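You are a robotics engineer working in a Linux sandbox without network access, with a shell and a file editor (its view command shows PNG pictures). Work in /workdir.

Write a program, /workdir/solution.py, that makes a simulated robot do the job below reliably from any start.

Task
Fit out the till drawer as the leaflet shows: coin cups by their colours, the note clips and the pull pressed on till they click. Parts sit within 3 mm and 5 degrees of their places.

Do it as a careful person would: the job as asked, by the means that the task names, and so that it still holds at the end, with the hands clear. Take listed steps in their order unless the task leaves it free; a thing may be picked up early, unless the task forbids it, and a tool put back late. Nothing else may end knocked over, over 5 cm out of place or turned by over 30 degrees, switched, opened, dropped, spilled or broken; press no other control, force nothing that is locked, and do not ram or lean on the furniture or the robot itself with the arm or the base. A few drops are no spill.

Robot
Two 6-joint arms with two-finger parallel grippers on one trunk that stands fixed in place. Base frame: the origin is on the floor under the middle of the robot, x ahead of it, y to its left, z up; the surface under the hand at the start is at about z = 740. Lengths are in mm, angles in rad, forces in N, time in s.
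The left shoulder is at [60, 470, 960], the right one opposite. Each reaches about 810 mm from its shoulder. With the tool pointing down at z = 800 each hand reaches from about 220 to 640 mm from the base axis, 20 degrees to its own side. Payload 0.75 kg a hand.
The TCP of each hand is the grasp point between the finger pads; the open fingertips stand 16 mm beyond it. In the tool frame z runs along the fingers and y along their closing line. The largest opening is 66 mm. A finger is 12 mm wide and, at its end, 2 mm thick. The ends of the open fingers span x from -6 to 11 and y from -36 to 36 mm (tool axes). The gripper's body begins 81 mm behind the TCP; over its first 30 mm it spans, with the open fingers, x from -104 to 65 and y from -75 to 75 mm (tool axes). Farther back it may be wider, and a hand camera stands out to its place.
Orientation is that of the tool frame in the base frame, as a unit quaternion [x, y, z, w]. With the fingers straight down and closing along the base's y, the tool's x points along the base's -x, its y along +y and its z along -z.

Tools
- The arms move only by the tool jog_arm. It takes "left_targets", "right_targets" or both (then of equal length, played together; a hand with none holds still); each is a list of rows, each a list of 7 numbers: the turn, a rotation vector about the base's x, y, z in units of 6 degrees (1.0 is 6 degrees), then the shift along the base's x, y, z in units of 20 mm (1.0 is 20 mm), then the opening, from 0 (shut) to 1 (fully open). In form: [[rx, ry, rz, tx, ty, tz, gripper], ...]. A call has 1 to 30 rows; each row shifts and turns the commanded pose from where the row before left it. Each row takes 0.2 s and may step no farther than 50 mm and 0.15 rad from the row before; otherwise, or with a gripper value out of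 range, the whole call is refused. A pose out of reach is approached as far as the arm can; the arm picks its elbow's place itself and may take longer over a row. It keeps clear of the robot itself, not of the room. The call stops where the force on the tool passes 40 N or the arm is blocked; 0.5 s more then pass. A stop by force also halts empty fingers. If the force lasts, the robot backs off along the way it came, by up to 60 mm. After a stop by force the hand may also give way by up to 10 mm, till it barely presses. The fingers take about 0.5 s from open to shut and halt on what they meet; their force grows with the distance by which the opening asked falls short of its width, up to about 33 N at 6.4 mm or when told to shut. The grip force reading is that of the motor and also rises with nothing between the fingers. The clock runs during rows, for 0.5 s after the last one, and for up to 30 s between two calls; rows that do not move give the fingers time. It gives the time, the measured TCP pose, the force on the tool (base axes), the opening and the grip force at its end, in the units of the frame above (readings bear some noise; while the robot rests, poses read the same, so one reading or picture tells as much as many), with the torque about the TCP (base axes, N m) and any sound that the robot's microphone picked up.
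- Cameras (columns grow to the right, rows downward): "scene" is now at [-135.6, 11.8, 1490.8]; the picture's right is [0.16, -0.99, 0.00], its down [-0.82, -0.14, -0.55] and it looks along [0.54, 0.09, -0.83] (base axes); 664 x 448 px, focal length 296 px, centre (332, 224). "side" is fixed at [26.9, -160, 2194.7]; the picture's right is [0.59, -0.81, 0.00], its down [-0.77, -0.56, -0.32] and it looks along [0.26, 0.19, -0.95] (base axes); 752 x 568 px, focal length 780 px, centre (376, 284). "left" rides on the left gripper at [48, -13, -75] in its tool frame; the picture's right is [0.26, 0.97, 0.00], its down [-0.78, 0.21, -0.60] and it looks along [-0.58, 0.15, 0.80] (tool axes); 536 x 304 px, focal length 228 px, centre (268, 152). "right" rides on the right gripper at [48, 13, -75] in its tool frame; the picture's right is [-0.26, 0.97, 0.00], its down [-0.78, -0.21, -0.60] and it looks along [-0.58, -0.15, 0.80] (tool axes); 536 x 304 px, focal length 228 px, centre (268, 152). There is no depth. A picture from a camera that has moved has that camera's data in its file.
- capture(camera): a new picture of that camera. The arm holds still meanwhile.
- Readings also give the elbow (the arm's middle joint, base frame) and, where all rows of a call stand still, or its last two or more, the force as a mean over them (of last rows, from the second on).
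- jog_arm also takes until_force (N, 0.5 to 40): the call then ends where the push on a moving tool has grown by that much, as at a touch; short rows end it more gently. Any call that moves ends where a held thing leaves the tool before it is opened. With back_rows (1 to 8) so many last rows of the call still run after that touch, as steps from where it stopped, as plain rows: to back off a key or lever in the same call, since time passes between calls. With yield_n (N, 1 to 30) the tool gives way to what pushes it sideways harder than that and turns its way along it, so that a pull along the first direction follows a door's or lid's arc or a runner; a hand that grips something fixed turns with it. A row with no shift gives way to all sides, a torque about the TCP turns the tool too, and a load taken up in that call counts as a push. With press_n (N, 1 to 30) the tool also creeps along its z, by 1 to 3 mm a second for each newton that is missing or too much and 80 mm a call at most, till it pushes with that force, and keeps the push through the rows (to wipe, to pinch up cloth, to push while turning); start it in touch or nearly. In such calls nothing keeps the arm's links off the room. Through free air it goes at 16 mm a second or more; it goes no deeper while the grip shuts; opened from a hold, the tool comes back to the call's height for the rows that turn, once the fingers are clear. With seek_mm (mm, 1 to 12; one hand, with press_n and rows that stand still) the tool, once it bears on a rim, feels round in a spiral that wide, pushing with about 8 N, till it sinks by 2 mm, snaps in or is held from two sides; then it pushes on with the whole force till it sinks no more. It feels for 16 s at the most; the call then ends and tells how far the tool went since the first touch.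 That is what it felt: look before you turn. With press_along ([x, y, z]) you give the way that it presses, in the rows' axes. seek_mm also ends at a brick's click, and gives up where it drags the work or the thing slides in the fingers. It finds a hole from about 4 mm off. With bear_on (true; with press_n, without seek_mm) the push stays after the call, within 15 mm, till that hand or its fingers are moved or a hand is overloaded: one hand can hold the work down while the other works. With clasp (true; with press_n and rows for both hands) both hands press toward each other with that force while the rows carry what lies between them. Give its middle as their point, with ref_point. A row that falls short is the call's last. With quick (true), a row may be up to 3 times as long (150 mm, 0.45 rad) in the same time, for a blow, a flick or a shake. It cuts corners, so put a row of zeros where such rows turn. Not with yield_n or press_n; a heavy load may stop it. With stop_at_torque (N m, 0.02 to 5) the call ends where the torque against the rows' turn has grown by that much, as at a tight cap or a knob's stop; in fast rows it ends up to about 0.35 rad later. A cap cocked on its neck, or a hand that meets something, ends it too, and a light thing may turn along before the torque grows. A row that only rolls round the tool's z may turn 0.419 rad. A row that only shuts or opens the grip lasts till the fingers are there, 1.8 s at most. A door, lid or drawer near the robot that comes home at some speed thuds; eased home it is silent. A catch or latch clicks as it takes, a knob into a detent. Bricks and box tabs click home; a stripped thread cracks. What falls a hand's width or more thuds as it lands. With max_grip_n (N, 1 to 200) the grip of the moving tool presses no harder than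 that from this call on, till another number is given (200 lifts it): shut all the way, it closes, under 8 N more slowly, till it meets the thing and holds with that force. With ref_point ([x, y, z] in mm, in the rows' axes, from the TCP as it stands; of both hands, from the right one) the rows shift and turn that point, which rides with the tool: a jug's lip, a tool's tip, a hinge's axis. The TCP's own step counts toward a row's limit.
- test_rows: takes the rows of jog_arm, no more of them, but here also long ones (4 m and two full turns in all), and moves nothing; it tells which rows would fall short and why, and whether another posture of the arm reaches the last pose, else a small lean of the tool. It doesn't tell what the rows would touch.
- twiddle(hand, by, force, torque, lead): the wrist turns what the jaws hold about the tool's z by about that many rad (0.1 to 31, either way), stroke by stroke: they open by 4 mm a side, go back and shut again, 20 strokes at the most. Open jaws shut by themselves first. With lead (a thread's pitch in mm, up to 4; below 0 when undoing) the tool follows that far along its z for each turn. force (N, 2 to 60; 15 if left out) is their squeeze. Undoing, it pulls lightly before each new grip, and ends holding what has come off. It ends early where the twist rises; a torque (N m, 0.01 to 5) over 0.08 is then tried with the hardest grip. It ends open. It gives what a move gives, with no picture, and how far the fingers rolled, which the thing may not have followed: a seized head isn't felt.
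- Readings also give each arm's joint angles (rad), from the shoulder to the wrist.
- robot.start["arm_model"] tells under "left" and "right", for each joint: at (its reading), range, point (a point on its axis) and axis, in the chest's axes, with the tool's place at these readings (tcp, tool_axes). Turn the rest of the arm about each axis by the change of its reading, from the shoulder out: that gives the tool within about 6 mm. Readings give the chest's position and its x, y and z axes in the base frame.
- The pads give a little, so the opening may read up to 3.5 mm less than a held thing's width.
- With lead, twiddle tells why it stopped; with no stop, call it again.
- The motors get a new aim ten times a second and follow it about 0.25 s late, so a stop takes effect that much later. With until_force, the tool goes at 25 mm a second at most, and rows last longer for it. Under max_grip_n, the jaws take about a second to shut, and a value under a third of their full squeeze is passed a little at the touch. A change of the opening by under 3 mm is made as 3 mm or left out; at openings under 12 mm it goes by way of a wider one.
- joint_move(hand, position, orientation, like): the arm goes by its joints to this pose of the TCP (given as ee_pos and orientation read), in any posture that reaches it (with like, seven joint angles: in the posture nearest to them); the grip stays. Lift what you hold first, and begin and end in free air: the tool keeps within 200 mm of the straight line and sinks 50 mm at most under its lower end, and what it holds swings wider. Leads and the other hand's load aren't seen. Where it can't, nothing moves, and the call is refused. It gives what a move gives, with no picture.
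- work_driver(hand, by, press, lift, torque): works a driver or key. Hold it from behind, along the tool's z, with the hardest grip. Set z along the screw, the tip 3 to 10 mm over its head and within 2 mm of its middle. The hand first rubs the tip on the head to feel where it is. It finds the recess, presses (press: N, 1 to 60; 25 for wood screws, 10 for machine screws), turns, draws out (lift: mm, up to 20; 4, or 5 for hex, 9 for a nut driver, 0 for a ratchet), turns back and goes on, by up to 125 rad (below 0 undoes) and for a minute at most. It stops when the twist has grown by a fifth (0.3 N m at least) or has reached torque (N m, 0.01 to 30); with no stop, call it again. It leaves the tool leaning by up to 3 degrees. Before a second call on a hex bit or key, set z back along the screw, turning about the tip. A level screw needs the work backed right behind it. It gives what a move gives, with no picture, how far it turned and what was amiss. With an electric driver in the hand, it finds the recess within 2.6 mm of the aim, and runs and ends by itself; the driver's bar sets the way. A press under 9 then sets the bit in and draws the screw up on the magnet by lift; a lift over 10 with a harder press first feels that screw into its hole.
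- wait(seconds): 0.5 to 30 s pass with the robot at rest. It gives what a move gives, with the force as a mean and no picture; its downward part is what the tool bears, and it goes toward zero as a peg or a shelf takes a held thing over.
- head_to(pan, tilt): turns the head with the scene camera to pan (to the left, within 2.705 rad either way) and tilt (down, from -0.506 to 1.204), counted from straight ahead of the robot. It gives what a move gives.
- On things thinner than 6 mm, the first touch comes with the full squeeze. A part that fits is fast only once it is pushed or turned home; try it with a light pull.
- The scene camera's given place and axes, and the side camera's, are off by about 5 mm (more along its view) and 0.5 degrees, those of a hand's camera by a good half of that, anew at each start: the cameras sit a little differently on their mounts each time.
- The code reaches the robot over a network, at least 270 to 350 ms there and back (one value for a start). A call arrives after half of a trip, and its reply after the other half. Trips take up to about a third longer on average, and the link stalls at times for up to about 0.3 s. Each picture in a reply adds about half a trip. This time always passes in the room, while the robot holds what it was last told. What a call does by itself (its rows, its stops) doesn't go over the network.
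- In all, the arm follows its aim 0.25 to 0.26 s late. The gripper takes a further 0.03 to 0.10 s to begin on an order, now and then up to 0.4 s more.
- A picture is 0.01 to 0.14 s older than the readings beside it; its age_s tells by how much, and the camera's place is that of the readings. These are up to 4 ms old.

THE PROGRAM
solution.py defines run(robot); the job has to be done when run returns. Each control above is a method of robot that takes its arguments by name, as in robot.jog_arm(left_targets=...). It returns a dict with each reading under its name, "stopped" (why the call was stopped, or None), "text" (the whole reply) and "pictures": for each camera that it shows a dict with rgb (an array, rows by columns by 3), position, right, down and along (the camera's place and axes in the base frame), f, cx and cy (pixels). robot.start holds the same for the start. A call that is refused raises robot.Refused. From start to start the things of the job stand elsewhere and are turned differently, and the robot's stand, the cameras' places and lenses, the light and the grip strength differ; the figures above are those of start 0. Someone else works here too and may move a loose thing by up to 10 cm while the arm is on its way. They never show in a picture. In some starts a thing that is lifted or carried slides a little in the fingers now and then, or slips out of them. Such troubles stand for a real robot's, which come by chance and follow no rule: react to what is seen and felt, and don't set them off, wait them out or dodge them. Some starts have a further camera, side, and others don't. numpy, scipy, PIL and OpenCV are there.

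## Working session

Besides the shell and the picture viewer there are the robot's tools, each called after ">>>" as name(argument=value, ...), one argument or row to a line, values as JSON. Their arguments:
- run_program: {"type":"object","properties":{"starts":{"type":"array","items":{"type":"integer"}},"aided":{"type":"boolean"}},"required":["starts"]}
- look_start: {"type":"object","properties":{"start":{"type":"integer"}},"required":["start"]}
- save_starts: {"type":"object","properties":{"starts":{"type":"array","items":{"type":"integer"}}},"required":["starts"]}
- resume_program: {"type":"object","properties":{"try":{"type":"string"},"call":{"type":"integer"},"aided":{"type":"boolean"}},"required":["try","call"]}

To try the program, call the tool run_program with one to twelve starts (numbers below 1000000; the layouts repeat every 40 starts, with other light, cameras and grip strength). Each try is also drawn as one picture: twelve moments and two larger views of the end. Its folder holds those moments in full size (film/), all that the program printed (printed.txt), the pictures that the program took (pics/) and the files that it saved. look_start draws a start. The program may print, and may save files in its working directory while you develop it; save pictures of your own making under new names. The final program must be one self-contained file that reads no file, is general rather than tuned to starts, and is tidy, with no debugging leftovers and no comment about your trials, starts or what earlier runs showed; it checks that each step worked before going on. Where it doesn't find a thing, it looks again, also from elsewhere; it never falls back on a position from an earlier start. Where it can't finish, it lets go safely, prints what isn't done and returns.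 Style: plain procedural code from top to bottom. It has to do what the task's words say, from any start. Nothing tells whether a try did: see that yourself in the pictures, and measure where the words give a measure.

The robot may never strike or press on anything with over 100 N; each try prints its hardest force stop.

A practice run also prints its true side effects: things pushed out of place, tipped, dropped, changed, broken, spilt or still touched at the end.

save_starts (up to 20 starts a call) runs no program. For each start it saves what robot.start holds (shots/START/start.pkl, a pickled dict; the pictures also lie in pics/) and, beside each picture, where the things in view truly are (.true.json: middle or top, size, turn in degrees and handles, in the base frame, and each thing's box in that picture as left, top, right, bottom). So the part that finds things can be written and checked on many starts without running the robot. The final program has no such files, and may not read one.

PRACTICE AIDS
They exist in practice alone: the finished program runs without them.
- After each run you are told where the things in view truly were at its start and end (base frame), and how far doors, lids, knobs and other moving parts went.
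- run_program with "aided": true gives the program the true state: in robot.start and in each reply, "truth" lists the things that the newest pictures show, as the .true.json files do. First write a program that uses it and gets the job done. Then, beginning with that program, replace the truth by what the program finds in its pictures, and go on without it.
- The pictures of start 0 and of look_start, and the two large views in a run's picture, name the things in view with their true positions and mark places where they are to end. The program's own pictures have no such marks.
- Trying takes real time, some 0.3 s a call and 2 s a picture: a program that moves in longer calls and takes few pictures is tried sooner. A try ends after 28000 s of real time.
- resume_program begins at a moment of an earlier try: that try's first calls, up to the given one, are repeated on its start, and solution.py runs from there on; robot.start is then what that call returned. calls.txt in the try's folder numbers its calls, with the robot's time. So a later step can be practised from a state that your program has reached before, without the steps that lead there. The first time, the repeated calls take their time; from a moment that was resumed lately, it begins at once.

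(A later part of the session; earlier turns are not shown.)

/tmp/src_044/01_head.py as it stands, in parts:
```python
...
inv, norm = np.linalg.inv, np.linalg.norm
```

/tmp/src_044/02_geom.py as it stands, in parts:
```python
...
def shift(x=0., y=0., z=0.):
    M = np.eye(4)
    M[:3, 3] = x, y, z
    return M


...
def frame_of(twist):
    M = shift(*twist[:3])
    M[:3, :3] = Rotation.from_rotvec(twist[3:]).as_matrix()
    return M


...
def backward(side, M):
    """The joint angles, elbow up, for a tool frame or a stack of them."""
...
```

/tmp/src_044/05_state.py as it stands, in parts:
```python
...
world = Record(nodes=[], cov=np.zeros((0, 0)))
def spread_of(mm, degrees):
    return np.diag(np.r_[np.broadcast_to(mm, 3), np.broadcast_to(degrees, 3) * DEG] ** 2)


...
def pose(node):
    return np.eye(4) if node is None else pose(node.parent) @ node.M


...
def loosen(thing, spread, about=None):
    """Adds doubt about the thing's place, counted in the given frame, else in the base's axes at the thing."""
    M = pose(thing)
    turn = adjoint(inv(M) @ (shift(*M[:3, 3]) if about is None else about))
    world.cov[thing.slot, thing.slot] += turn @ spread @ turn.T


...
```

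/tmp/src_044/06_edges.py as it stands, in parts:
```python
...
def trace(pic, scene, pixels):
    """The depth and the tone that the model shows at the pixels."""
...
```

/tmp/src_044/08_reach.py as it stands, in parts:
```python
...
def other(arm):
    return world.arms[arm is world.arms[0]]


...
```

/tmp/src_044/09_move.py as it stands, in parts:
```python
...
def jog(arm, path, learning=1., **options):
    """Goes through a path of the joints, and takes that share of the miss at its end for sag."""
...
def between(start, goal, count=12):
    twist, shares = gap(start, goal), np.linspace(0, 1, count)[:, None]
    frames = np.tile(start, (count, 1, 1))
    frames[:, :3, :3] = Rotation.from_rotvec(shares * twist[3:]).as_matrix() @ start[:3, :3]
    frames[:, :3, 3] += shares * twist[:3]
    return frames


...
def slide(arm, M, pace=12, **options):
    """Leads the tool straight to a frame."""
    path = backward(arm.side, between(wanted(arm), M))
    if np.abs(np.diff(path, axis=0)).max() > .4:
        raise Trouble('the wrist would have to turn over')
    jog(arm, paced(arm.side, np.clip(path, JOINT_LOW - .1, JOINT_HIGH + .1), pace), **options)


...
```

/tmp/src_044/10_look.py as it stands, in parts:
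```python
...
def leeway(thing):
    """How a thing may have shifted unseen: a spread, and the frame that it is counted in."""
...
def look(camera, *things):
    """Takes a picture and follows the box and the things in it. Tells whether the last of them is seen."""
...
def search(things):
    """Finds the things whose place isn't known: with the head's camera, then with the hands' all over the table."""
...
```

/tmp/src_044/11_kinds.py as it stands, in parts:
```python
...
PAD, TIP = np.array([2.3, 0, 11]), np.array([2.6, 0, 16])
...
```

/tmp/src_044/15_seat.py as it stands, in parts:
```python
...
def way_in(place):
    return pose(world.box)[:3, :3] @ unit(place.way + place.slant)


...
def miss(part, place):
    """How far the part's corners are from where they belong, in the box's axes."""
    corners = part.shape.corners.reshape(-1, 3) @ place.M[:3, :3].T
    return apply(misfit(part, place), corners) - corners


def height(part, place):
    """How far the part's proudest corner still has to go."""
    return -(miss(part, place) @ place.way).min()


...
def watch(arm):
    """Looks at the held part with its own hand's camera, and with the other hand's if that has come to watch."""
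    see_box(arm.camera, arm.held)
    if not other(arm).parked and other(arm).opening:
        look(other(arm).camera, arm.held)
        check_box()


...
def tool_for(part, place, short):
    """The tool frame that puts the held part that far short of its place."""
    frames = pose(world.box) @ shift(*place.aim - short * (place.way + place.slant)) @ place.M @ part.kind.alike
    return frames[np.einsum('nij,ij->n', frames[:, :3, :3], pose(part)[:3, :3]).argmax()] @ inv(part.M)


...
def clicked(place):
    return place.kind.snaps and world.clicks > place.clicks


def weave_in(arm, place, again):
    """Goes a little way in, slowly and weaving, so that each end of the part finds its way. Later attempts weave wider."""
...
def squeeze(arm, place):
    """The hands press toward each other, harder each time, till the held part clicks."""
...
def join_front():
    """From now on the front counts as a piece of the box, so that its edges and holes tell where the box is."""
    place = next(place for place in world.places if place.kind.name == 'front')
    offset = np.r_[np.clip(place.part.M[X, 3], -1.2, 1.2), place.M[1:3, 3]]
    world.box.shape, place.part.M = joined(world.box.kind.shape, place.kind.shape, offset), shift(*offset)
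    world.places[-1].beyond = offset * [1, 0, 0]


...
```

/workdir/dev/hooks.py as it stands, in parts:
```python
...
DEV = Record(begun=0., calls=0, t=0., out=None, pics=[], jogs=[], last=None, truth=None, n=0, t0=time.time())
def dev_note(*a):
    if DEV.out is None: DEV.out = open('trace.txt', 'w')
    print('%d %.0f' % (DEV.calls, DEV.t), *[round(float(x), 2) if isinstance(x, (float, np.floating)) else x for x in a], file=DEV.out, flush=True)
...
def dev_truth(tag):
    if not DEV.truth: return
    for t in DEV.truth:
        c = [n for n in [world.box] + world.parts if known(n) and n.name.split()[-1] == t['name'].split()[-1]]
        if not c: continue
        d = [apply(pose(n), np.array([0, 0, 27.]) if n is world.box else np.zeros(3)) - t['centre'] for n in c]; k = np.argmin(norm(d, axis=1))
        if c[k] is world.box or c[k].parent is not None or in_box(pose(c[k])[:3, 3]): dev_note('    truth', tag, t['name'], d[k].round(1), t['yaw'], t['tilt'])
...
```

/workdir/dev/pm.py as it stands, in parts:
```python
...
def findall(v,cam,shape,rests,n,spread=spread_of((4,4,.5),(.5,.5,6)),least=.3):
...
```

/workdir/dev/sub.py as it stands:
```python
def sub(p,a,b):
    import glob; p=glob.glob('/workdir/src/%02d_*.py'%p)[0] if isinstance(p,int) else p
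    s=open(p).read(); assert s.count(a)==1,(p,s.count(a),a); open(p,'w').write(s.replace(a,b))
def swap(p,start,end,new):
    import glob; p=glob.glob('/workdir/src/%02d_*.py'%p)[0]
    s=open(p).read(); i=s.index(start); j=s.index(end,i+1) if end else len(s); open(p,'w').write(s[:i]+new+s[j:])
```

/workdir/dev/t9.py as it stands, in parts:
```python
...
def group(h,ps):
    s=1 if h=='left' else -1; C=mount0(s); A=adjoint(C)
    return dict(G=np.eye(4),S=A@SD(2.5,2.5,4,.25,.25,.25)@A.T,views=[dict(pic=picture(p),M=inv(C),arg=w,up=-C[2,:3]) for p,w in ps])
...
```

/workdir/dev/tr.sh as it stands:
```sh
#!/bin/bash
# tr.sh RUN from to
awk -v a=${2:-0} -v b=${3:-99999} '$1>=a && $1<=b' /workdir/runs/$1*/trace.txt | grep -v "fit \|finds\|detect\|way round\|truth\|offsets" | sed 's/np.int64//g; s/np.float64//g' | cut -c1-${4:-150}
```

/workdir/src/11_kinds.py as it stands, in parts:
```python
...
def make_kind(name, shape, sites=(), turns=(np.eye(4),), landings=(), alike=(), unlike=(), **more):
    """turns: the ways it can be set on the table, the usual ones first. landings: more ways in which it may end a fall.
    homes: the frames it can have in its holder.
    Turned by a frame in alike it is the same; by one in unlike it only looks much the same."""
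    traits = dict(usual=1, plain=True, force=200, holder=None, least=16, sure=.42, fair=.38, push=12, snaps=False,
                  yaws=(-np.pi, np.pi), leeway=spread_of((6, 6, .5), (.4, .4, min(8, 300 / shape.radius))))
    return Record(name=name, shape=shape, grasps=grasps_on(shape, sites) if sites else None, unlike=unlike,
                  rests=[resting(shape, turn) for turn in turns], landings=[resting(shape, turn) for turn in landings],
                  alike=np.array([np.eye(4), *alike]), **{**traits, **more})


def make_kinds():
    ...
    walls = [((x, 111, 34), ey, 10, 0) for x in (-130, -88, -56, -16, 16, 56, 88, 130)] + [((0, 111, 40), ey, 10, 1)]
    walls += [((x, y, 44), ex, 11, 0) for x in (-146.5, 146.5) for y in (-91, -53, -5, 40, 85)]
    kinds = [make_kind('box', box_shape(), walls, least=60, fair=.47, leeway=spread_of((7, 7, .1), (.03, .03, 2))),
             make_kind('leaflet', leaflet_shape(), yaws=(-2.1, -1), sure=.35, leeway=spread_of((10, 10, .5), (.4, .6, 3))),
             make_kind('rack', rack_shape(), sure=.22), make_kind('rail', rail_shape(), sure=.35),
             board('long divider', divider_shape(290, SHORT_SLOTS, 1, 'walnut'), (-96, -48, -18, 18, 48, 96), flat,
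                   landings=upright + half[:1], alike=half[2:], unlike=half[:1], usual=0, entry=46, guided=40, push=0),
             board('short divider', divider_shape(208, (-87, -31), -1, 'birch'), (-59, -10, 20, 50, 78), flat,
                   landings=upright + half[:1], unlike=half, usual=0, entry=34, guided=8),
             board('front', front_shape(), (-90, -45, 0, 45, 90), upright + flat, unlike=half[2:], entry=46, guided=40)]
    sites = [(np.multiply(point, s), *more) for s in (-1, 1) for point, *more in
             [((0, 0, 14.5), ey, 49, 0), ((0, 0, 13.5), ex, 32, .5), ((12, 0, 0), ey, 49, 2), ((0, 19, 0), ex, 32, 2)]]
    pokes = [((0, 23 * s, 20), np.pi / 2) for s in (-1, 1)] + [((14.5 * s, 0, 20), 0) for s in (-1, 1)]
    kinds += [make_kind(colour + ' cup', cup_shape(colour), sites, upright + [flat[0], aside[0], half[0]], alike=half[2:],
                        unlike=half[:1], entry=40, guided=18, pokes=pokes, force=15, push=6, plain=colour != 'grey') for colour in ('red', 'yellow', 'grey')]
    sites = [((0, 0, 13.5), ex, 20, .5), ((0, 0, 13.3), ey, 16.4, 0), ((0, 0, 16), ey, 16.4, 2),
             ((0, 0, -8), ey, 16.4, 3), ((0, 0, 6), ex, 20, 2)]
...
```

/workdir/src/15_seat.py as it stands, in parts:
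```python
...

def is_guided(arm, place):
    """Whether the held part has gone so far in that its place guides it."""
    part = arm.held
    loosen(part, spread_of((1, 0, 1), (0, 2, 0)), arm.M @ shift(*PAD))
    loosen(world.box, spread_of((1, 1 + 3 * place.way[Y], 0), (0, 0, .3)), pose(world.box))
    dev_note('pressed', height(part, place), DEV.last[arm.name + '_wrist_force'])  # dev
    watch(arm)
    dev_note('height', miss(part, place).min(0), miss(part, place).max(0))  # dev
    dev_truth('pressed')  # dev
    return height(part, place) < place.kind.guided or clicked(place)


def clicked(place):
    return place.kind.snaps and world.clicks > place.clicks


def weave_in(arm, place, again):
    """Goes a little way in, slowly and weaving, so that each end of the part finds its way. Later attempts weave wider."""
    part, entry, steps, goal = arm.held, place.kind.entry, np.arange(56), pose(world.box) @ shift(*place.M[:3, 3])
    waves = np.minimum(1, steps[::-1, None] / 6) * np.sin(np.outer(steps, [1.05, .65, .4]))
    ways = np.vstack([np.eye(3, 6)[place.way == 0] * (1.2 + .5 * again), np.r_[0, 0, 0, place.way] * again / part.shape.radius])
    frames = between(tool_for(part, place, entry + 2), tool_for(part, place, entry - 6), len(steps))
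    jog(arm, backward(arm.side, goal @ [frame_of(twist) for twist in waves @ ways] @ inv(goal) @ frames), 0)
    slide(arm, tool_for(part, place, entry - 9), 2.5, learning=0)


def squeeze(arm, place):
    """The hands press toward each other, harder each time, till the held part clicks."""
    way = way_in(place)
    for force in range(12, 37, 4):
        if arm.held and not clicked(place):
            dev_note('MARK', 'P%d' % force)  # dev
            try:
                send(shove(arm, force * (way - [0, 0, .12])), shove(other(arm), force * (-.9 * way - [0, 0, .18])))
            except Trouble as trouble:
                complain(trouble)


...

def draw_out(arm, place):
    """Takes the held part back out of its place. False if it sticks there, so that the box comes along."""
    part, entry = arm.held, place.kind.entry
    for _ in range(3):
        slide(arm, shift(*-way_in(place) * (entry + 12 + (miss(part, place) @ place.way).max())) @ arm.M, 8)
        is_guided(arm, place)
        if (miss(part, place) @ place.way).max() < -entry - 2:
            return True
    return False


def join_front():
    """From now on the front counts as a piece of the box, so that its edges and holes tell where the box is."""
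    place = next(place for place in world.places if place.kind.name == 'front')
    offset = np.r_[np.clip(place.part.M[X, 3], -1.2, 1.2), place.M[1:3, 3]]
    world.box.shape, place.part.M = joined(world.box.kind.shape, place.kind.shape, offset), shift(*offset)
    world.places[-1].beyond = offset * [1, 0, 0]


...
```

```bash
cd /workdir/dev && cat > t80.py <<'E'
import glob,re,sys
for d in sorted(glob.glob('/workdir/runs/0[34][0-9]_*')):
    try: L=open(d+'/trace.txt').read().split('\n')
    except: continue
    step=None; out=[]
    for i,l in enumerate(L):
        m=re.search(r'STEP (-?\d+)',l)
        if m: step=int(m.group(1))
        if step in (2,3,4):
            if ' aim ' in l: aim=l; first=True
            if ' height ' in l and first:
                first=False
                v=[float(x) for x in re.findall(r'-?\d+\.?\d*',l.split('height')[1])]
                a=[float(x) for x in re.findall(r'-?\d+\.?\d*',aim.split('aim')[1])]
                nxt=[x for x in L[i+1:i+30] if ' height ' in x or 'RESULT' in x][:1]
                if v[5]>6: print(d[-12:],step,l.split()[0],'aim',a,'\n      h',v, nxt[0].split(None,2)[2] if nxt else '')
                else: out.append(step)
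    #print(d[-12:],out)
E
python3 t80.py
```

```text
040_start101 4 218 aim [0.29, -0.51, 36.97, 0.59, -0.36, 38.07] 
      h [-0.31, -2.42, 13.23, -0.26, -0.1, 27.81] height [-0.35  0.17 -1.15] [0.09 0.44 0.91]
040_start102 2 239 aim [-0.63, 0.51, 38.38, 0.35, 0.66, 39.36] 
      h [-0.88, -1.04, -1.19, -0.67, 0.06, 6.47] RESULT short divider True False [-0.42 -0.1  -1.4 ] [ 0.24 -0.01 -0.63]
040_start104 3 315 aim [0.15, 0.36, 36.22, 0.4, 0.38, 36.39] 
      h [-0.96, -1.13, 2.84, 0.08, 1.0, 16.26] height [-1.74 -1.14  1.62] [ 0.82  1.46 17.25]
040_start107 4 317 aim [-0.41, 0.11, 35.1, 0.04, 0.16, 35.38] 
      h [-3.96, -1.31, 24.01, -1.74, -0.02, 32.44] height [-2.6  -0.9   8.53] [-0.13  0.18 15.68]
/040_start98 2 206 aim [-0.7, 0.6, 34.62, 0.61, 0.65, 34.74] 
      h [-1.09, -6.1, 11.23, -0.05, -5.65, 14.43] height [-0.51 -6.25  1.14] [ 0.45 -2.94 20.52]
/040_start98 4 311 aim [-0.8, 0.9, 36.87, -0.66, 0.92, 37.0] 
      h [-0.36, -3.26, 11.23, 0.29, -2.9, 13.84] height [-1.04 -5.93  4.48] [ 0.77 -3.74 18.07]
043_start108 3 499 aim [0.71, 0.08, 37.68, 0.89, 0.1, 37.78] 
      h [-0.8, 0.33, 5.13, -0.63, 2.95, 21.22] height [-0.23  1.33  5.71] [ 1.25  3.74 20.78]
043_start108 4 566 aim [-0.74, -0.54, 36.27, 0.07, -0.46, 36.77] 
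      h [-0.86, -4.81, -4.39, -0.61, 2.53, 30.98] height [ 0.1  -6.22 -9.82] [ 0.47  2.   28.56]
043_start108 4 594 aim [-0.19, 0.42, 36.96, 0.19, 0.53, 37.75] 
      h [-0.55, -3.53, 4.58, 0.43, -0.79, 21.13] height [-1.73 -2.66  6.44] [ 0.71 -0.37 20.53]
043_start115 4 368 aim [-0.02, 0.01, 36.48, 0.06, 0.11, 37.2] 
      h [-0.03, 0.17, 11.16, 0.4, 0.27, 11.98] height [-0.74 -5.13 11.97] [ 0.71 -5.03 12.48]
044_start113 2 287 aim [-1.51, -0.17, 35.32, -0.55, -0.09, 35.78] 
      h [-0.97, -1.4, 0.96, 0.19, 1.21, 16.86] height [-1.2  -1.47  0.13] [ 1.25  1.52 17.85]
044_start113 3 349 aim [0.67, 0.04, 37.26, 0.84, 0.1, 37.74] 
      h [-0.66, -0.82, 4.27, 0.11, 0.78, 14.81] height [-1.55 -1.03  3.25] [ 0.36  1.01 16.17]
044_start113 4 446 aim [-0.52, 0.33, 37.8, 0.21, 0.43, 38.52] 
      h [-2.52, -2.25, 22.73, -1.99, -0.35, 35.11] height [-0.4  -4.18 -9.1 ] [ 1.91 -2.75  0.24]
044_start120 2 246 aim [-1.46, 0.37, 35.86, 0.16, 0.43, 35.95] 
      h [0.14, -0.84, 0.03, 0.49, 2.65, 20.2] height [ 0.09 -1.29 -1.03] [ 0.65  2.68 21.31]
044_start121 3 258 aim [-0.85, 0.11, 36.85, 0.28, 0.18, 37.2] 
      h [-2.27, -0.5, 11.04, -1.36, -0.2, 13.29] height [-2.06 -1.37  7.47] [-0.81 -0.16 15.83]
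044_start121 4 365 aim [-1.46, 0.68, 37.9, -0.5, 0.75, 38.24] 
      h [-1.37, 0.15, 9.73, -0.32, 0.68, 13.54] height [-0.86 -0.64  6.3 ] [-0.39  0.66 15.27]
```

```bash
cd /workdir/dev && ./tr.sh 044_start121 250 282 130; echo; ./tr.sh 044_start121 355 390 130; echo; ./tr.sh 044_start120 236 290 130
```

```text
252 483 aim [-0.85  0.11 36.85] [ 0.28  0.18 37.2 ]
256 503 pressed 14.19 [-6.0, -9.2, 14.1]
258 503 height [-2.27 -0.5  11.04] [-1.36 -0.2  13.29]
259 521   reply jog_arm None {'the right tool went since the first touch': [0.8, -0.1, -2.0]}
259 521 pressed 10.67 [3.2, 5.8, 5.9]
261 521 height [-2.06 -1.37  7.47] [-0.81 -0.16 15.83]
263 527 pressed 40.66 [3.7, 8.5, -3.7]
265 527 height [-3.89 -0.28 27.53] [ 0.44  1.43 37.93]
266 529 pressed 57.57 [3.0, 9.0, -3.4]
268 529 height [-3.38  0.26 47.73] [ 1.73  1.71 56.32]
271 532 doubt 0.29
273 536 doubt 0.27
276 539 aim [-1.44  0.34 41.46] [-0.16  0.52 42.6 ]
279 543 aim [-0.22  0.54 35.28] [ 0.39  0.56 35.3 ]
279 543 TROUBLE the short divider does not go in
280 546 TROUBLE no free spot for the short divider
280 546 direct [inf]
280 546 change 12.92 inf

355 691 aim [-1.69  1.76 39.79] [-0.54  1.94 40.98]
357 694 aim [-0.83  1.18 38.63] [ 0.25  1.31 39.43]
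359 697 aim [-1.46  0.68 37.9 ] [-0.5   0.75 38.24]
363 717 pressed 11.99 [-4.0, -3.5, 12.9]
365 717 height [-1.37  0.15  9.73] [-0.32  0.68 13.54]
366 735   reply jog_arm None {'the right tool went since the first touch': [-0.5, -0.8, -2.4]}
366 735 pressed 9.37 [-7.8, -10.4, 13.4]
368 735 height [-0.86 -0.64  6.3 ] [-0.39  0.66 15.27]
370 740 pressed 43.53 [0.8, 2.3, -10.3]
374 740 height [-3.44 -5.27 27.97] [ 5.56 -3.56 36.9 ]
375 745 pressed 51.52 [1.1, 1.6, -10.1]
379 745 height [ -2.95 -16.51  43.54] [  5.22 -15.2   50.52]
382 749 TROUBLE the box is not where it was
386 758   reply jog_arm stopped in row 6 (right hand): the force on the tool passed its limit at 40 N (the readings are from after
386 758 TROUBLE stopped in row 6 (right hand): the force on the tool passed its limit at 40 N (the readings are from after the sto
387 760   reply jog_arm None {'stops so far': '1, the hardest at 40 N'}
388 761   reply joint_move None {'stops so far': '1, the hardest at 40 N'}
389 765   reply jog_arm None {'stops so far': '1, the hardest at 40 N'}

236 462 aim [-2.05  0.22 34.99] [-0.44  0.29 35.12]
238 465 aim [ 1.3   0.56 36.29] [ 2.23  0.62 36.64]
240 468 aim [-1.46  0.37 35.86] [ 0.16  0.43 35.95]
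244 488 pressed 11.39 [-3.9, 5.3, 13.3]
246 488 height [ 0.14 -0.84  0.03] [ 0.49  2.65 20.2 ]
247 506   reply jog_arm None {'the left tool went since the first touch': [0.3, -0.2, -0.6]}
247 506 pressed 19.9 [-4.5, 7.6, 11.0]
249 506 height [ 0.09 -1.29 -1.03] [ 0.65  2.68 21.31]
251 512 pressed 68.33 [1.0, 1.7, -0.9]
253 512 height [ 3.98 -6.67 43.29] [ 4.45 -2.11 68.26]
256 516 doubt 0.92
258 520 doubt 0.86
260 526 doubt 0.48
263 530 aim [ 1.01  0.07 39.91] [ 1.51  0.29 41.6 ]
266 534 aim [-0.66  1.29 36.24] [-0.54  1.3  36.33]
268 537 aim [-0.55  0.62 35.1 ] [-0.41  0.69 35.58]
272 557 pressed 0.38 [-2.9, 3.5, 13.5]
274 557 height [-0.53  0.05 -0.75] [-0.3   0.11 -0.33]
280 567 RESULT short divider True False [-0.42 -0.09 -0.5 ] [-0.16 -0.01  0.07]
280 567 STEP 3 short divider cpu 36 real 853
280 567 pick cost 0.29 ['short divider', 'right'] [(107), 13]
286 579 pick cost 0.34 ['short divider', 'right'] [(107), 13]
```

```bash
cd /workdir/dev && cat ov.py | head -40; cat jg.py; cat ck.py; cat rp.py
```

```text
"""ov.py RUN cols scale call...  : overlays of the believed world on the pictures"""
from lib import *
def loadall(f):
    out=[]
    with open(f,'rb') as h:
        while True:
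            try: out.append(pickle.load(h))
            except EOFError: return out
def shapes():
    S={'box':box_shape(),'leaflet':leaflet_shape(),'rack':rack_shape(),'rail':rail_shape(),'long divider':divider_shape(290,SHORT_SLOTS,1,'walnut'),'short divider':divider_shape(208,(-87,-31),-1,'birch'),'front':front_shape(),'note clip':clip_shape(),'pull':pull_shape()}
    for c in('red','yellow','grey'): S[c+' cup']=cup_shape(c)
    for h,s in(('left',1),('right',-1)): S[h]=hand_shape(s); S[h+' finger0']=finger_shape(-1); S[h+' finger1']=finger_shape(1)
    return S
def loadview(run,call):
    v=[v for v in loadall(f'/workdir/runs/{run}/views.pkl') if v['call']==call][-1]; v['rgb']=cv2.imread(f'/workdir/runs/{run}/v/{call}.png')[...,::-1]; return v
if __name__=='__main__':
    os.system('rm -f /workdir/v/m.png')
    run=glob.glob('/workdir/runs/'+sys.argv[1]+'*')[0].split('/')[-1]; S=shapes(); ims=[]
    for a in sys.argv[4:]:
        raw=a.endswith('r'); a=a.rstrip('r').split(':'); v=loadview(run,int(a[0])); pic=picture(v)
        B=[(S[n],inv(v['C'])@M) for n,M in v['bodies'] if n in S and n!=v['cam']]; sc=2 if len(a)==1 else 4
        im=overlay(pic,B,show=[] if raw else None,scale=sc)
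        if len(a)>1: x,y=int(a[1]),int(a[2]); im=np.ascontiguousarray(im[y*4:y*4+608,x*4:x*4+1072])
        cv2.putText(im,a[0]+v['cam'][0],(5,28),0,1,(0,255,0),2); ims.append(im)
    mont(ims,int(sys.argv[2]),float(sys.argv[3]))
"""jg.py RUN from to: jog records"""
from ov import *
run=glob.glob('/workdir/runs/'+sys.argv[1]+'*')[0]
np.set_printoptions(precision=1,suppress=True,linewidth=170)
for j in loadall(run+'/jogs.pkl'):
    if int(sys.argv[2])<=j['call']<=int(sys.argv[3]):
        M=forward(j['side'],j['q']); W=forward(j['side'],j['want'])
        print(j['call'],j['side'],M[:3,3],'z',(M[:3,2]*100).round(),'miss',gap(W,M)*[1,1,1,57,57,57],'F',j['F'][:3],'q',np.round(j['q']*57.3))
from lib import *
def load(run, call=None):
    d=glob.glob('/workdir/runs/'+run+'*')[0]
    calls=sorted(int(f.split('ck_')[1][:-4]) for f in glob.glob(d+'/ck_*.pkl'))
    call=calls[0] if call is None else max(c for c in calls if c<=call)
    _,_,w=pickle.load(open('%s/ck_%d.pkl'%(d,call),'rb')); vars(world).update(vars(w)); return call
"""replay helper: set the world as at a stored view"""
from ck import *
import ov
def at(run,call,ck=None):
    load(run,ck); run=glob.glob('/workdir/runs/'+run+'*')[0].split('/')[-1]
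    v=ov.loadview(run,call)
    cam=world.scene if v['cam']=='scene' else next(a.camera for a in world.arms if a.name==v['cam'])
    B={}
    for n,M in v['bodies']: B.setdefault(n,[]).append(M)
    for t in [world.box]+world.fixtures+world.parts:
        t.parent=None; t.M=B[t.name].pop(0) if B.get(t.name) else None
    for a in world.arms:
        a.held=None; a.q=backward(a.side,B[a.name][0]); a.width=a.opening=66.; imagine(a,B[a.name][0])
    if cam is world.scene: cam.M=v['C']
    else: cam.M=inv(pose(cam.parent))@v['C']
    cam.pic=picture(v); return cam,v
```

```bash
cd /workdir/dev && python3 ov.py 044_start121 2 0.7 257 258 260 364 365 367; cp ../v/m.png ../v/m1.png; python3 ov.py 044_start120 2 0.7 245 246 248 249
```

```text
(no output)
```

View /workdir/v/m1.png

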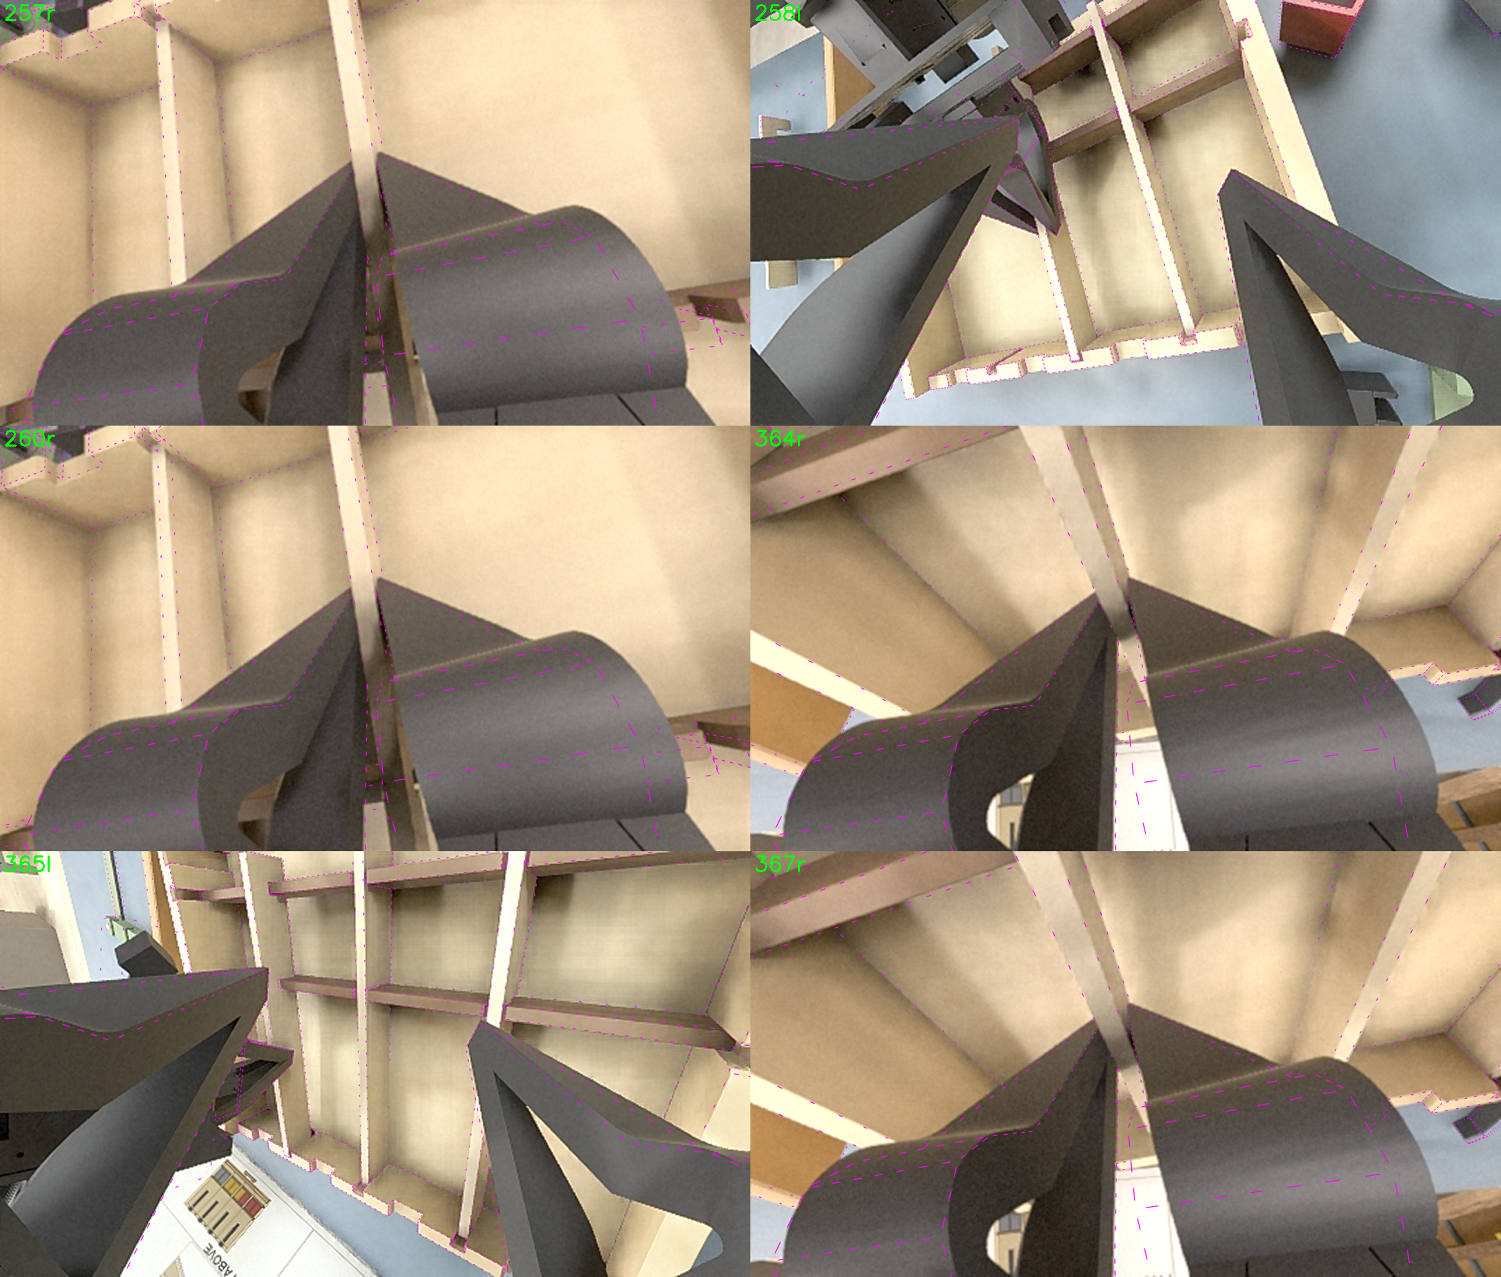

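View /workdir/v/m.png

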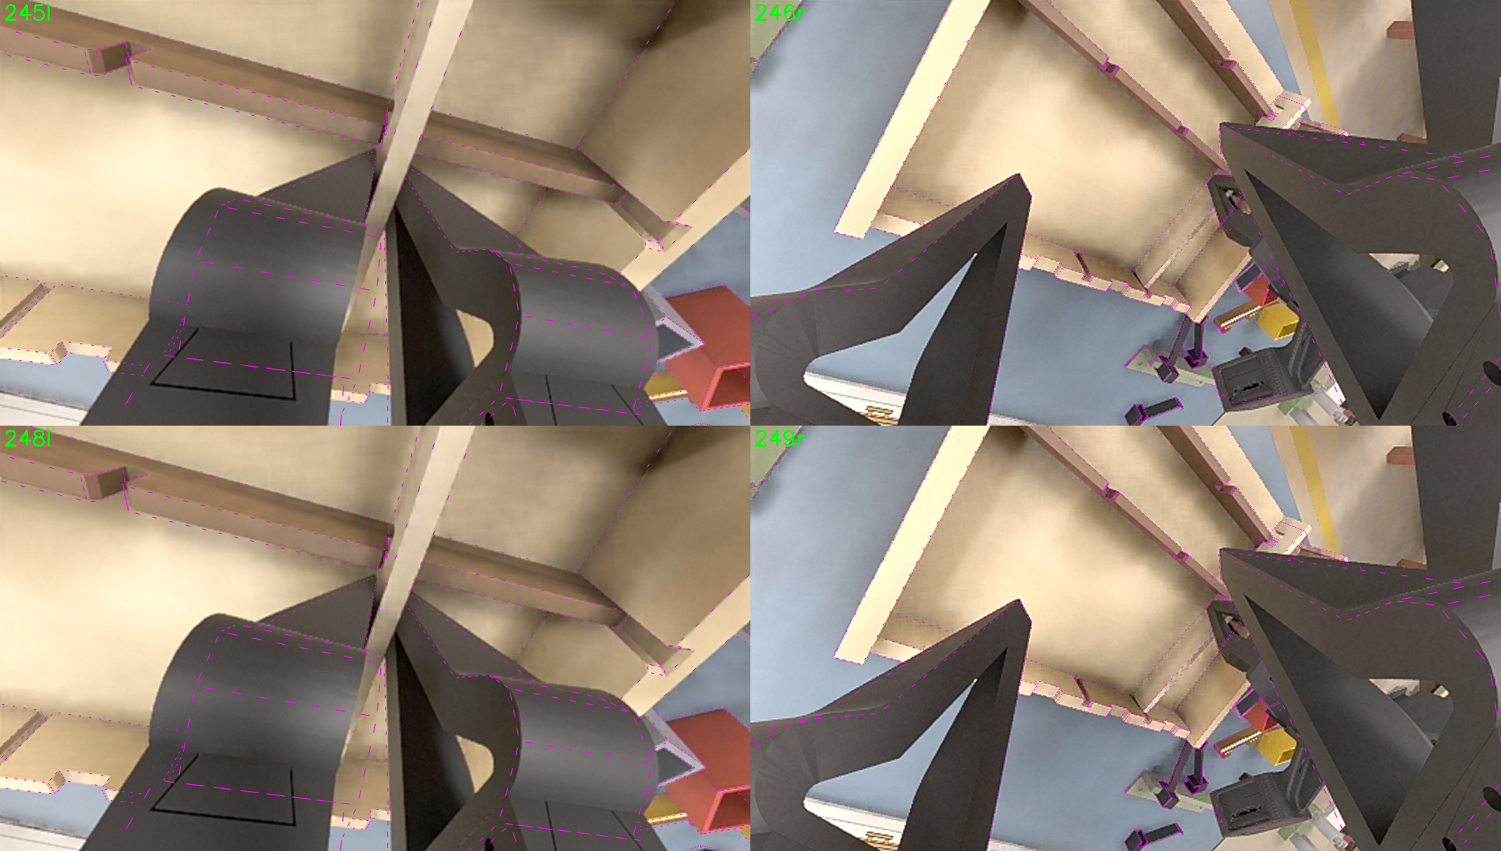

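```bash
cd /workdir/dev && awk '$1>=363 && $1<=383' ../runs/044_start121/trace.txt | grep -v truth | cut -c1-110; cat ../src/12_plan.py
```

```text
363 717 pressed 11.99 [-4.0, -3.5, 12.9]
364 717     fit r box  n85 s0.57 w0.43 u3 d2.0 
364 717     fit r box again n84 s0.58 w0.43 u2 d2.2 
364 717     fit r box again n87 s0.59 w0.41 u0 d2.4 
364 717     fit r short divider  n20 s0.85 w0.85 u0 d0.1 
365 717     fit l box  n365 s0.75 w0.68 u3 d1.1 
365 717     fit l short divider  n81 s0.85 w0.84 u4 d0.9 
365 717 height [-1.37  0.15  9.73] [-0.32  0.68 13.54]
366 735   reply jog_arm None {'the right tool went since the first touch': [-0.5, -0.8, -2.4]}
366 735 pressed 9.37 [-7.8, -10.4, 13.4]
367 735     fit r box  n94 s0.62 w0.48 u0 d0.3 
367 735     fit r box again n93 s0.62 w0.48 u0 d0.4 
367 735     fit r box again n93 s0.63 w0.48 u0 d0.4 
367 735     fit r short divider  n19 s0.83 w0.82 u0 d0.7 
368 735     fit l box  n362 s0.74 w0.67 u1 d0.4 
368 735     fit l short divider  n83 s0.84 w0.78 u7 d1.4 
368 735 height [-0.86 -0.64  6.3 ] [-0.39  0.66 15.27]
370 740 pressed 43.53 [0.8, 2.3, -10.3]
371 740     fit r box  n146 s0.20 w0.14 u9 d3.2 BAD
371 740     fit r box again n133 s0.27 w0.19 u12 d6.2 BAD
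371 740     fit r box again n140 s0.30 w0.27 u6 d12.3 BAD
371 740     fit r short divider  n20 s0.39 w0.37 u0 d0.3 BAD
371 740     fit r short divider again n19 s0.43 w0.43 u0 d0.3 
371 740     fit r short divider again n24 s0.53 w0.50 u3 d8.1 
372 740     fit s box  n149 s0.54 w0.47 u5 d2.0 
372 740     fit s box again n148 s0.56 w0.49 u4 d2.8 
372 740     fit s box again n148 s0.57 w0.51 u1 d2.6 
373 740     fit l box  n353 s0.26 w0.20 u1 d0.4 BAD
373 740     fit l box again n356 s0.26 w0.20 u1 d0.5 BAD
373 740     fit l box again n405 s0.27 w0.23 u2 d5.4 BAD
373 740     fit l short divider  n108 s0.37 w0.29 u1 d0.8 BAD
373 740     fit l short divider again n97 s0.61 w0.41 u6 d3.6 
373 740     fit l short divider again n97 s0.59 w0.38 u2 d3.6 
374 740     fit s box  n148 s0.56 w0.47 u1 d0.6 
374 740     fit s box again n148 s0.57 w0.49 u2 d1.0 
374 740     fit s box again n146 s0.58 w0.52 u0 d0.7 
374 740 height [-3.44 -5.27 27.97] [ 5.56 -3.56 36.9 ]
375 745 pressed 51.52 [1.1, 1.6, -10.1]
376 745     fit r box  n178 s0.20 w0.15 u1 d1.0 BAD
376 745     fit r box again n176 s0.20 w0.15 u1 d1.3 BAD
376 745     fit r box again n170 s0.22 w0.17 u2 d6.5 BAD
376 745     fit r short divider  n22 s0.31 w0.29 u4 d1.9 BAD
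376 745     fit r short divider again n20 s0.45 w0.42 u4 d3.0 
376 745     fit r short divider again n19 s0.49 w0.47 u1 d4.6 
377 745     fit s box  n143 s0.49 w0.38 u2 d1.3 BAD
377 745     fit s box again n144 s0.51 w0.42 u2 d1.9 BAD
377 745     fit s box again n143 s0.50 w0.42 u0 d3.1 BAD
378 745     fit l box  n340 s0.20 w0.14 u0 d0.6 BAD
378 745     fit l box again n331 s0.21 w0.16 u3 d2.8 BAD
378 745     fit l box again n422 s0.27 w0.25 u6 d17.2 BAD
378 745     fit l short divider  n89 s0.38 w0.23 u0 d0.4 BAD
378 745     fit l short divider again n79 s0.49 w0.28 u3 d2.0 
378 745     fit l short divider again n68 s0.53 w0.37 u3 d11.4 
379 745     fit s box  n143 s0.48 w0.37 u2 d1.2 BAD
379 745     fit s box again n148 s0.50 w0.41 u2 d1.9 BAD
379 745     fit s box again n148 s0.49 w0.41 u0 d3.4 BAD
379 745 height [ -2.95 -16.51  43.54] [  5.22 -15.2   50.52]
381 749     fit r box  n209 s0.11 w0.06 u0 d0.4 BAD
381 749     fit r box again n211 s0.13 w0.09 u2 d3.0 BAD
381 749     fit r box again n244 s0.19 w0.14 u6 d13.4 BAD
381 749     fit r short divider  n20 s0.23 w0.22 u2 d0.3 BAD
381 749     fit r short divider again n20 s0.33 w0.31 u3 d0.6 BAD
381 749     fit r short divider again n20 s0.35 w0.34 u2 d6.1 BAD
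382 749     fit s box  n155 s0.28 w0.15 u0 d0.1 BAD
382 749     fit s box again n152 s0.30 w0.18 u2 d1.8 BAD
382 749     fit s box again n155 s0.32 w0.25 u3 d11.9 BAD
382 749 TROUBLE the box is not where it was
# ---------------------------------------------------------------- planning a part's way into the box

# Balls that fill the hand, as (x, y, z, radius, share of the opening).
BALLS = np.array([(x, s * y, z, r, s / 2) for s in (-1, 1) for x, y, z, r in [(2.6, 2, 10, 7), (2, 6, -4, 12), (0, 11, -24, 19), (0, 15, -52, 28)]]
                 + [(0, y, -96, 36, 0) for y in (-50, 0, 50)] + [(45, 0, -84, 28, 0), (-75, 0, -112, 42, 0), (0, 0, -160, 55, 0)])


def study(kind):
    """Works out which two grasps leave room for each other, and which ones the table allows in each way of resting."""
    grasps = kind.grasps
    centres = apply(grasps.frames, BALLS[:, :3] + (grasps.widths + 14)[:, None, None] * BALLS[:, 4:] * [0, 1, 0]).astype('f4')
    kind.apart = np.ones((len(centres), len(centres)), bool)
    for a, b in np.ndindex(len(BALLS), len(BALLS)):
        kind.apart &= cdist(centres[:, a], centres[:, b], 'sqeuclidean') > (BALLS[a, 3] + BALLS[b, 3] + 4) ** 2
    frames = [shift(z=TABLE) @ rest @ grasps.frames for rest in kind.rests]
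    kind.rest_costs = np.array([np.where((hand_room(world.arms[0], M, grasps.widths + 12, []) > 1.5) & (M[:, Z, Z] < -.45),
                                         4 * (1 + M[:, Z, Z]), np.inf) for M in frames])


def goal_of(place, short=0):
    """The frame in which the part is home, or that far short of it."""
    return pose(world.box) @ shift(*-short * place.way) @ place.M


def back_wall_grasps():
    """The grasps by which the box can be held against the pull, and their costs."""
    frames = world.box.kind.grasps.frames
    aside = np.abs(apply(frames, PAD[None])[:, 0, X])
    return frames[aside < 100], aside[aside < 100] / 25


def holding_costs(arm, *bodies):
    frames, costs = back_wall_grasps()
    return costs + stance_cost(arm, pose(world.box) @ frames, 24, bodies_on_table() + list(bodies))


def placing_costs(arm, place, frames, widths):
    """For each way round that the part may go in, and each grasp."""
    goal, bodies, holding = goal_of(place, place.way[Y]), bodies_on_table(), holding_costs(other(arm)).min() if place.way[Y] else 0
    return holding + np.array([np.maximum(stance_cost(arm, goal @ turn @ frames, widths + 4, bodies),
                                          strain(arm, goal_of(place, RUN_UP) @ turn @ frames)) for turn in place.kind.alike])


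def direct_costs(arm, place):
    """The placing costs of the held part, as it lies in the fingers."""
    part = arm.held
    costs = placing_costs(arm, place, inv(part.M)[None] @ shift(z=-1), part.width + 1)[:, 0]
    return costs + (np.inf if part.kind.grasps.costs[grasp_of(part)] >= 2 else 0)


def onward_costs(place):
    """For each arm and grasp: the cost of getting the part home from there, with changes of grip where they help."""
    kind, grasps = place.kind, place.kind.grasps
    firm = grasps.costs < 2
    costs = np.full((2, len(firm)), np.inf)
    costs[:, firm] = [placing_costs(arm, place, grasps.frames[firm], grasps.widths[firm]).min(0) for arm in world.arms]
    for _ in range(3):
        taking = costs + grasps.costs
        passed = np.where(kind.apart, taking[::-1, None], np.inf).min(2) + place.passing[:, None]
        lifted = (kind.rest_costs[:, None] + taking).min(2) + place.setting
        costs = np.minimum(costs, np.minimum(passed, (kind.rest_costs + lifted.min(2, keepdims=True)).min(1)))
    return costs


def best_pick(parts, onward, whim=0):
    """The part, arm, grasp and opening to begin with."""
    choices = []
    for part in parts:
        grasps, bodies = part.kind.grasps, bodies_on_table(part)
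        for arm, ahead in zip(world.arms, onward):
            able = np.flatnonzero(ahead < np.inf)
            for extra, fee in [(13, 0), (5, 2)] if len(able) else []:
                costs = stance_cost(arm, pose(part) @ grasps.frames[able], np.minimum(grasps.widths[able] + extra, 66), bodies)
                rise = apply(pose(part) @ grasps.frames[able], PAD[None])[:, 0, Z] - pose(part)[Z, 3]
                costs += (grasps.costs + ahead)[able] + fee + (whim + 3 * part.misses) * rng.random(len(able))
                costs -= rise / 3 * (part.shape.radius > 100)
                choices.append((costs.min(), part, arm, able[costs.argmin()], extra))
    cost, *choice = min(choices, key=lambda choice: choice[0], default=[np.inf])
    dev_note('pick cost', cost, [c.name for c in choice[:2]], choice[2:])  # dev
    if cost == np.inf:
        parts[0].misses += 3 * bool(choices)
        raise Trouble('no way to take a %s and get it to its place' % parts[0].name)
    return choice


def meeting(giver, grasp, width):
    """A tool frame for the giver at which the other hand can come and take the part by the grasp; or None."""
    taker, count = other(giver), 6000
    frames = np.tile(np.eye(4), (count, 1, 1))
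    frames[:, :3, :3] = Rotation.from_quat(rng.normal(size=(count, 4))).as_matrix()
    frames[:, :3, 3] = rng.uniform([260, -130, 860], [480, 130, 1030], (count, 3))
    takes, back = frames @ giver.held.M @ grasp, shift(z=-55)
    costs = sum(strain(arm, M) + strain(arm, M @ back) for arm, M in [(giver, frames), (taker, takes)]) + frames[:, Z, 3] / 100
    found, taker.opening, was = None, min(width + 20, 66), taker.opening
    for k in cheapest(costs, 12):
        imagine(taker, parking(taker))
        if arm_room(giver, backward(giver.side, frames[k:k + 1]), 30)[0] > 25:
            imagine(giver, frames[k])
            rooms = arm_room(taker, backward(taker.side, np.array([takes[k] @ back, takes[k]])), 30)
            if rooms[0] > 8 and rooms[1] > 1.5:
                found = frames[k]
                break
    taker.opening = was
    for arm in world.arms:
        imagine(arm)
    return found


def free_spot(part, rest, holds, keep_off=()):
    """A frame at which the part can rest in the given way, with room for each hold (arm, grasp, width); or None."""
    frames = standing_at(rng.uniform([190, -650, -np.pi], [720, 650, np.pi], (5000, 3))) @ rest
    costs = sum(strain(arm, frames @ grasp) for arm, grasp, _ in holds) + norm(frames[:, :3, 3] - pose(part)[:3, 3], axis=1) / 150
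    costs[over_table(frames[:, :3, 3]) < part.shape.radius + 15] = np.inf
    best, bodies = cheapest(costs, 1200), bodies_on_table(part) + list(keep_off)
    room = room_around(apply(shift(z=13) @ frames[best], part.shape.skin[::3]), bodies, 25, -np.inf).min(1, initial=25)
    room[room_around(apply(shift(z=4) @ frames[best], part.shape.skin[::3]), bodies, 4, -np.inf).min(1, initial=4) < 3.5] = 0
    costs[best] += np.where(room > 8, (25 - room) / 3, np.inf)
    best = best[cheapest(costs[best], 50)]
    costs = costs[best] + sum(stance_cost(arm, frames[best] @ grasp, width + 13, bodies) for arm, grasp, width in holds)
    return frames[best[costs.argmin()]] if costs.min(initial=np.inf) < np.inf else None
```

```bash
cd /workdir/dev && python3 - <<'E'
from sub import *
swap(15,'def is_guided(arm, place):','def clicked(place):','''def is_past(arm, place, level):
    """Whether the held part, which has been in touch with its place, has gone in beyond that level."""
    part = arm.held
    loosen(part, spread_of((1, 0, 1), (0, 2, 0)), arm.M @ shift(*PAD))
    loosen(world.box, spread_of((1, 1 + 3 * place.way[Y], 0), (0, 0, .3)), pose(world.box))
    dev_note('pressed', height(part, place), DEV.last[arm.name + '_wrist_force'])  # dev
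    watch(arm)
    dev_note('height', miss(part, place).min(0), miss(part, place).max(0))  # dev
    dev_truth('pressed')  # dev
    return height(part, place) < level or clicked(place)


def is_guided(arm, place):
    return is_past(arm, place, place.kind.guided)


''')
swap(15,'def weave_in(arm, place, again):','def squeeze(arm, place):','''def weave(arm, place, level, ways):
    """Goes a little past a level, slowly and weaving by three twists, so that each end of the part finds its way."""
    part, steps, goal = arm.held, np.arange(56), pose(world.box) @ shift(*place.M[:3, 3])
    waves = np.minimum(1, steps[::-1, None] / 6) * np.sin(np.outer(steps, [1.05, .65, .4]))
    frames = between(tool_for(part, place, level + 2), tool_for(part, place, level - 6), len(steps))
    jog(arm, backward(arm.side, goal @ [frame_of(twist) for twist in waves @ ways] @ inv(goal) @ frames), 0)
    slide(arm, tool_for(part, place, level - 9), 2.5, learning=0)


def interlock(arm, place):
    """Swings a short divider about its back end, wider each time, till its notches and those of the long ones take each other."""
    level, ways = place.kind.crossing, np.array([(0, .5, 0, 0, 0, 0), (.65, 0, 0, 0, 0, 1 / 160), (.2, 0, 0, 0, 0, 0)])
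    for width in (2.5, 3.5, 4.5):
        slide(arm, tool_for(arm.held, place, level + 4), 3, learning=0)
        weave(arm, place, level, width * ways)
        if is_past(arm, place, level - 3):
            return True
    return False


''')
sub(15,'''    weave_in(arm, place, again)
    if kind.guided > kind.entry - 9 and not is_guided(arm, place):
        return False
''','''    sideways, turn = np.eye(3, 6)[place.way == 0], np.r_[0, 0, 0, place.way] / kind.shape.radius
    weave(arm, place, kind.entry, np.vstack([sideways * (1.2 + .5 * again), turn * again]))
    if kind.guided > kind.entry - 9 and not is_guided(arm, place) or kind.crossing and not interlock(arm, place):
        return False
''')
swap(15,'def draw_out(arm, place):','def join_front():','''def comes_free(arm, step):
    """Shifts the held part away from the box. If it sticks, so that the box comes along, both are put back."""
    start = arm.M
    slide(arm, shift(*step) @ start, 8, learning=0)
    if look(arm.camera) is not False or not other(arm).parked and look(other(arm).camera):
        return True
    dev_note('MARK', 'STUCK')  # dev
    slide(arm, start, 6, learning=0)
    loosen(world.box, *leeway(world.box))
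    return False


def draw_out(arm, place):
    """Takes the held part back out of its place. False if it sticks there."""
    part, entry = arm.held, place.kind.entry
    for _ in range(3):
        if not comes_free(arm, -way_in(place) * (entry + 12 + (miss(part, place) @ place.way).max())):
            break
        is_guided(arm, place)
        if (miss(part, place) @ place.way).max() < -entry - 2:
            return True
    return False


''')
sub(11,"push=12, snaps=False,","push=12, crossing=0, snaps=False,")
sub(11,"entry=34, guided=8)","entry=34, guided=30, crossing=13)")
E
cat sub.py; python3 st.py 044_start116 17; python3 st.py 044_start119;  python3 st.py 044_start118 4 18
```

```text
def sub(p,a,b):
    import glob; p=glob.glob('/workdir/src/%02d_*.py'%p)[0] if isinstance(p,int) else p
    s=open(p).read(); assert s.count(a)==1,(p,s.count(a),a); open(p,'w').write(s.replace(a,b))
def swap(p,start,end,new):
    import glob; p=glob.glob('/workdir/src/%02d_*.py'%p)[0]
    s=open(p).read(); i=s.index(start); j=s.index(end,i+1) if end else len(s); open(p,'w').write(s[:i]+new+s[j:])
116 17 @805 L16.4 DROP [559. 390. 824.] [818]!a part slipped out of the! c L16.2 R16.4=5.9 [845]!the fingers did not close on! R16.4=4.8 R16.4=5.3 [869]!the fingers did not close on! R16.4=0.0 R16.4=5.3 [893]!the fingers did not close on! R16.4=4.2 R16.4=6.7 [917]!the fingers did not close on! R16.4=6.7 R16.4=0.0 [941]!the fingers did not close on! R16.4=0.0 R16.4=0.0 [965]!the fingers did not close on! R16.4=0.0 R16.4=0.0 [989]!the fingers did not close on! R16.4=0.0 R16.4=0.0 [1013]!the fingers did not close on! R16.4=0.0 R16.4=0.0 [1037]!the fingers did not close on! R16.4=0.0 R16.4=0.0 [1061]!the fingers did not close on! R16.4=0.0 R16.4=0.0 [1085]!the fingers did not close on! R16.4=0.0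 R16.4=0.0 [1109]!the fingers did not close on! R16.4=0.0 R16.4=0.0 [1133]!the fingers did not close on!
119 -3 c c c c c c
119 -2 @66 R10 SLID1
119 0 @97 R6 [106]!a part slipped out of the! c R6 a4 34/35 R(0/1)
119 1 @149 R6 a4 37/39 R(0/1)
119 2 @184 R6 DROP [433. 72. 901.] [197]!a part slipped out of the! u c [233]!no way to take a short!
119 -1 @233
118 4 @321 [321]!no way to take a short! L16.4 SLID3 [358]!no way to take a short! [361]!the short divider can be neither! c [368]!no way to take a short! [370]!the short divider can be neither! c [377]!no way to take a short! [379]!the short divider can be neither! c R26 L6 R6 a5 -0/0 R(-1/0)
118 18 @963 [963]!no way to take a pull! u c R10 a4 -5/-4 P12 P16 P20 P24 *snap 1/1 R(-0/2)
```

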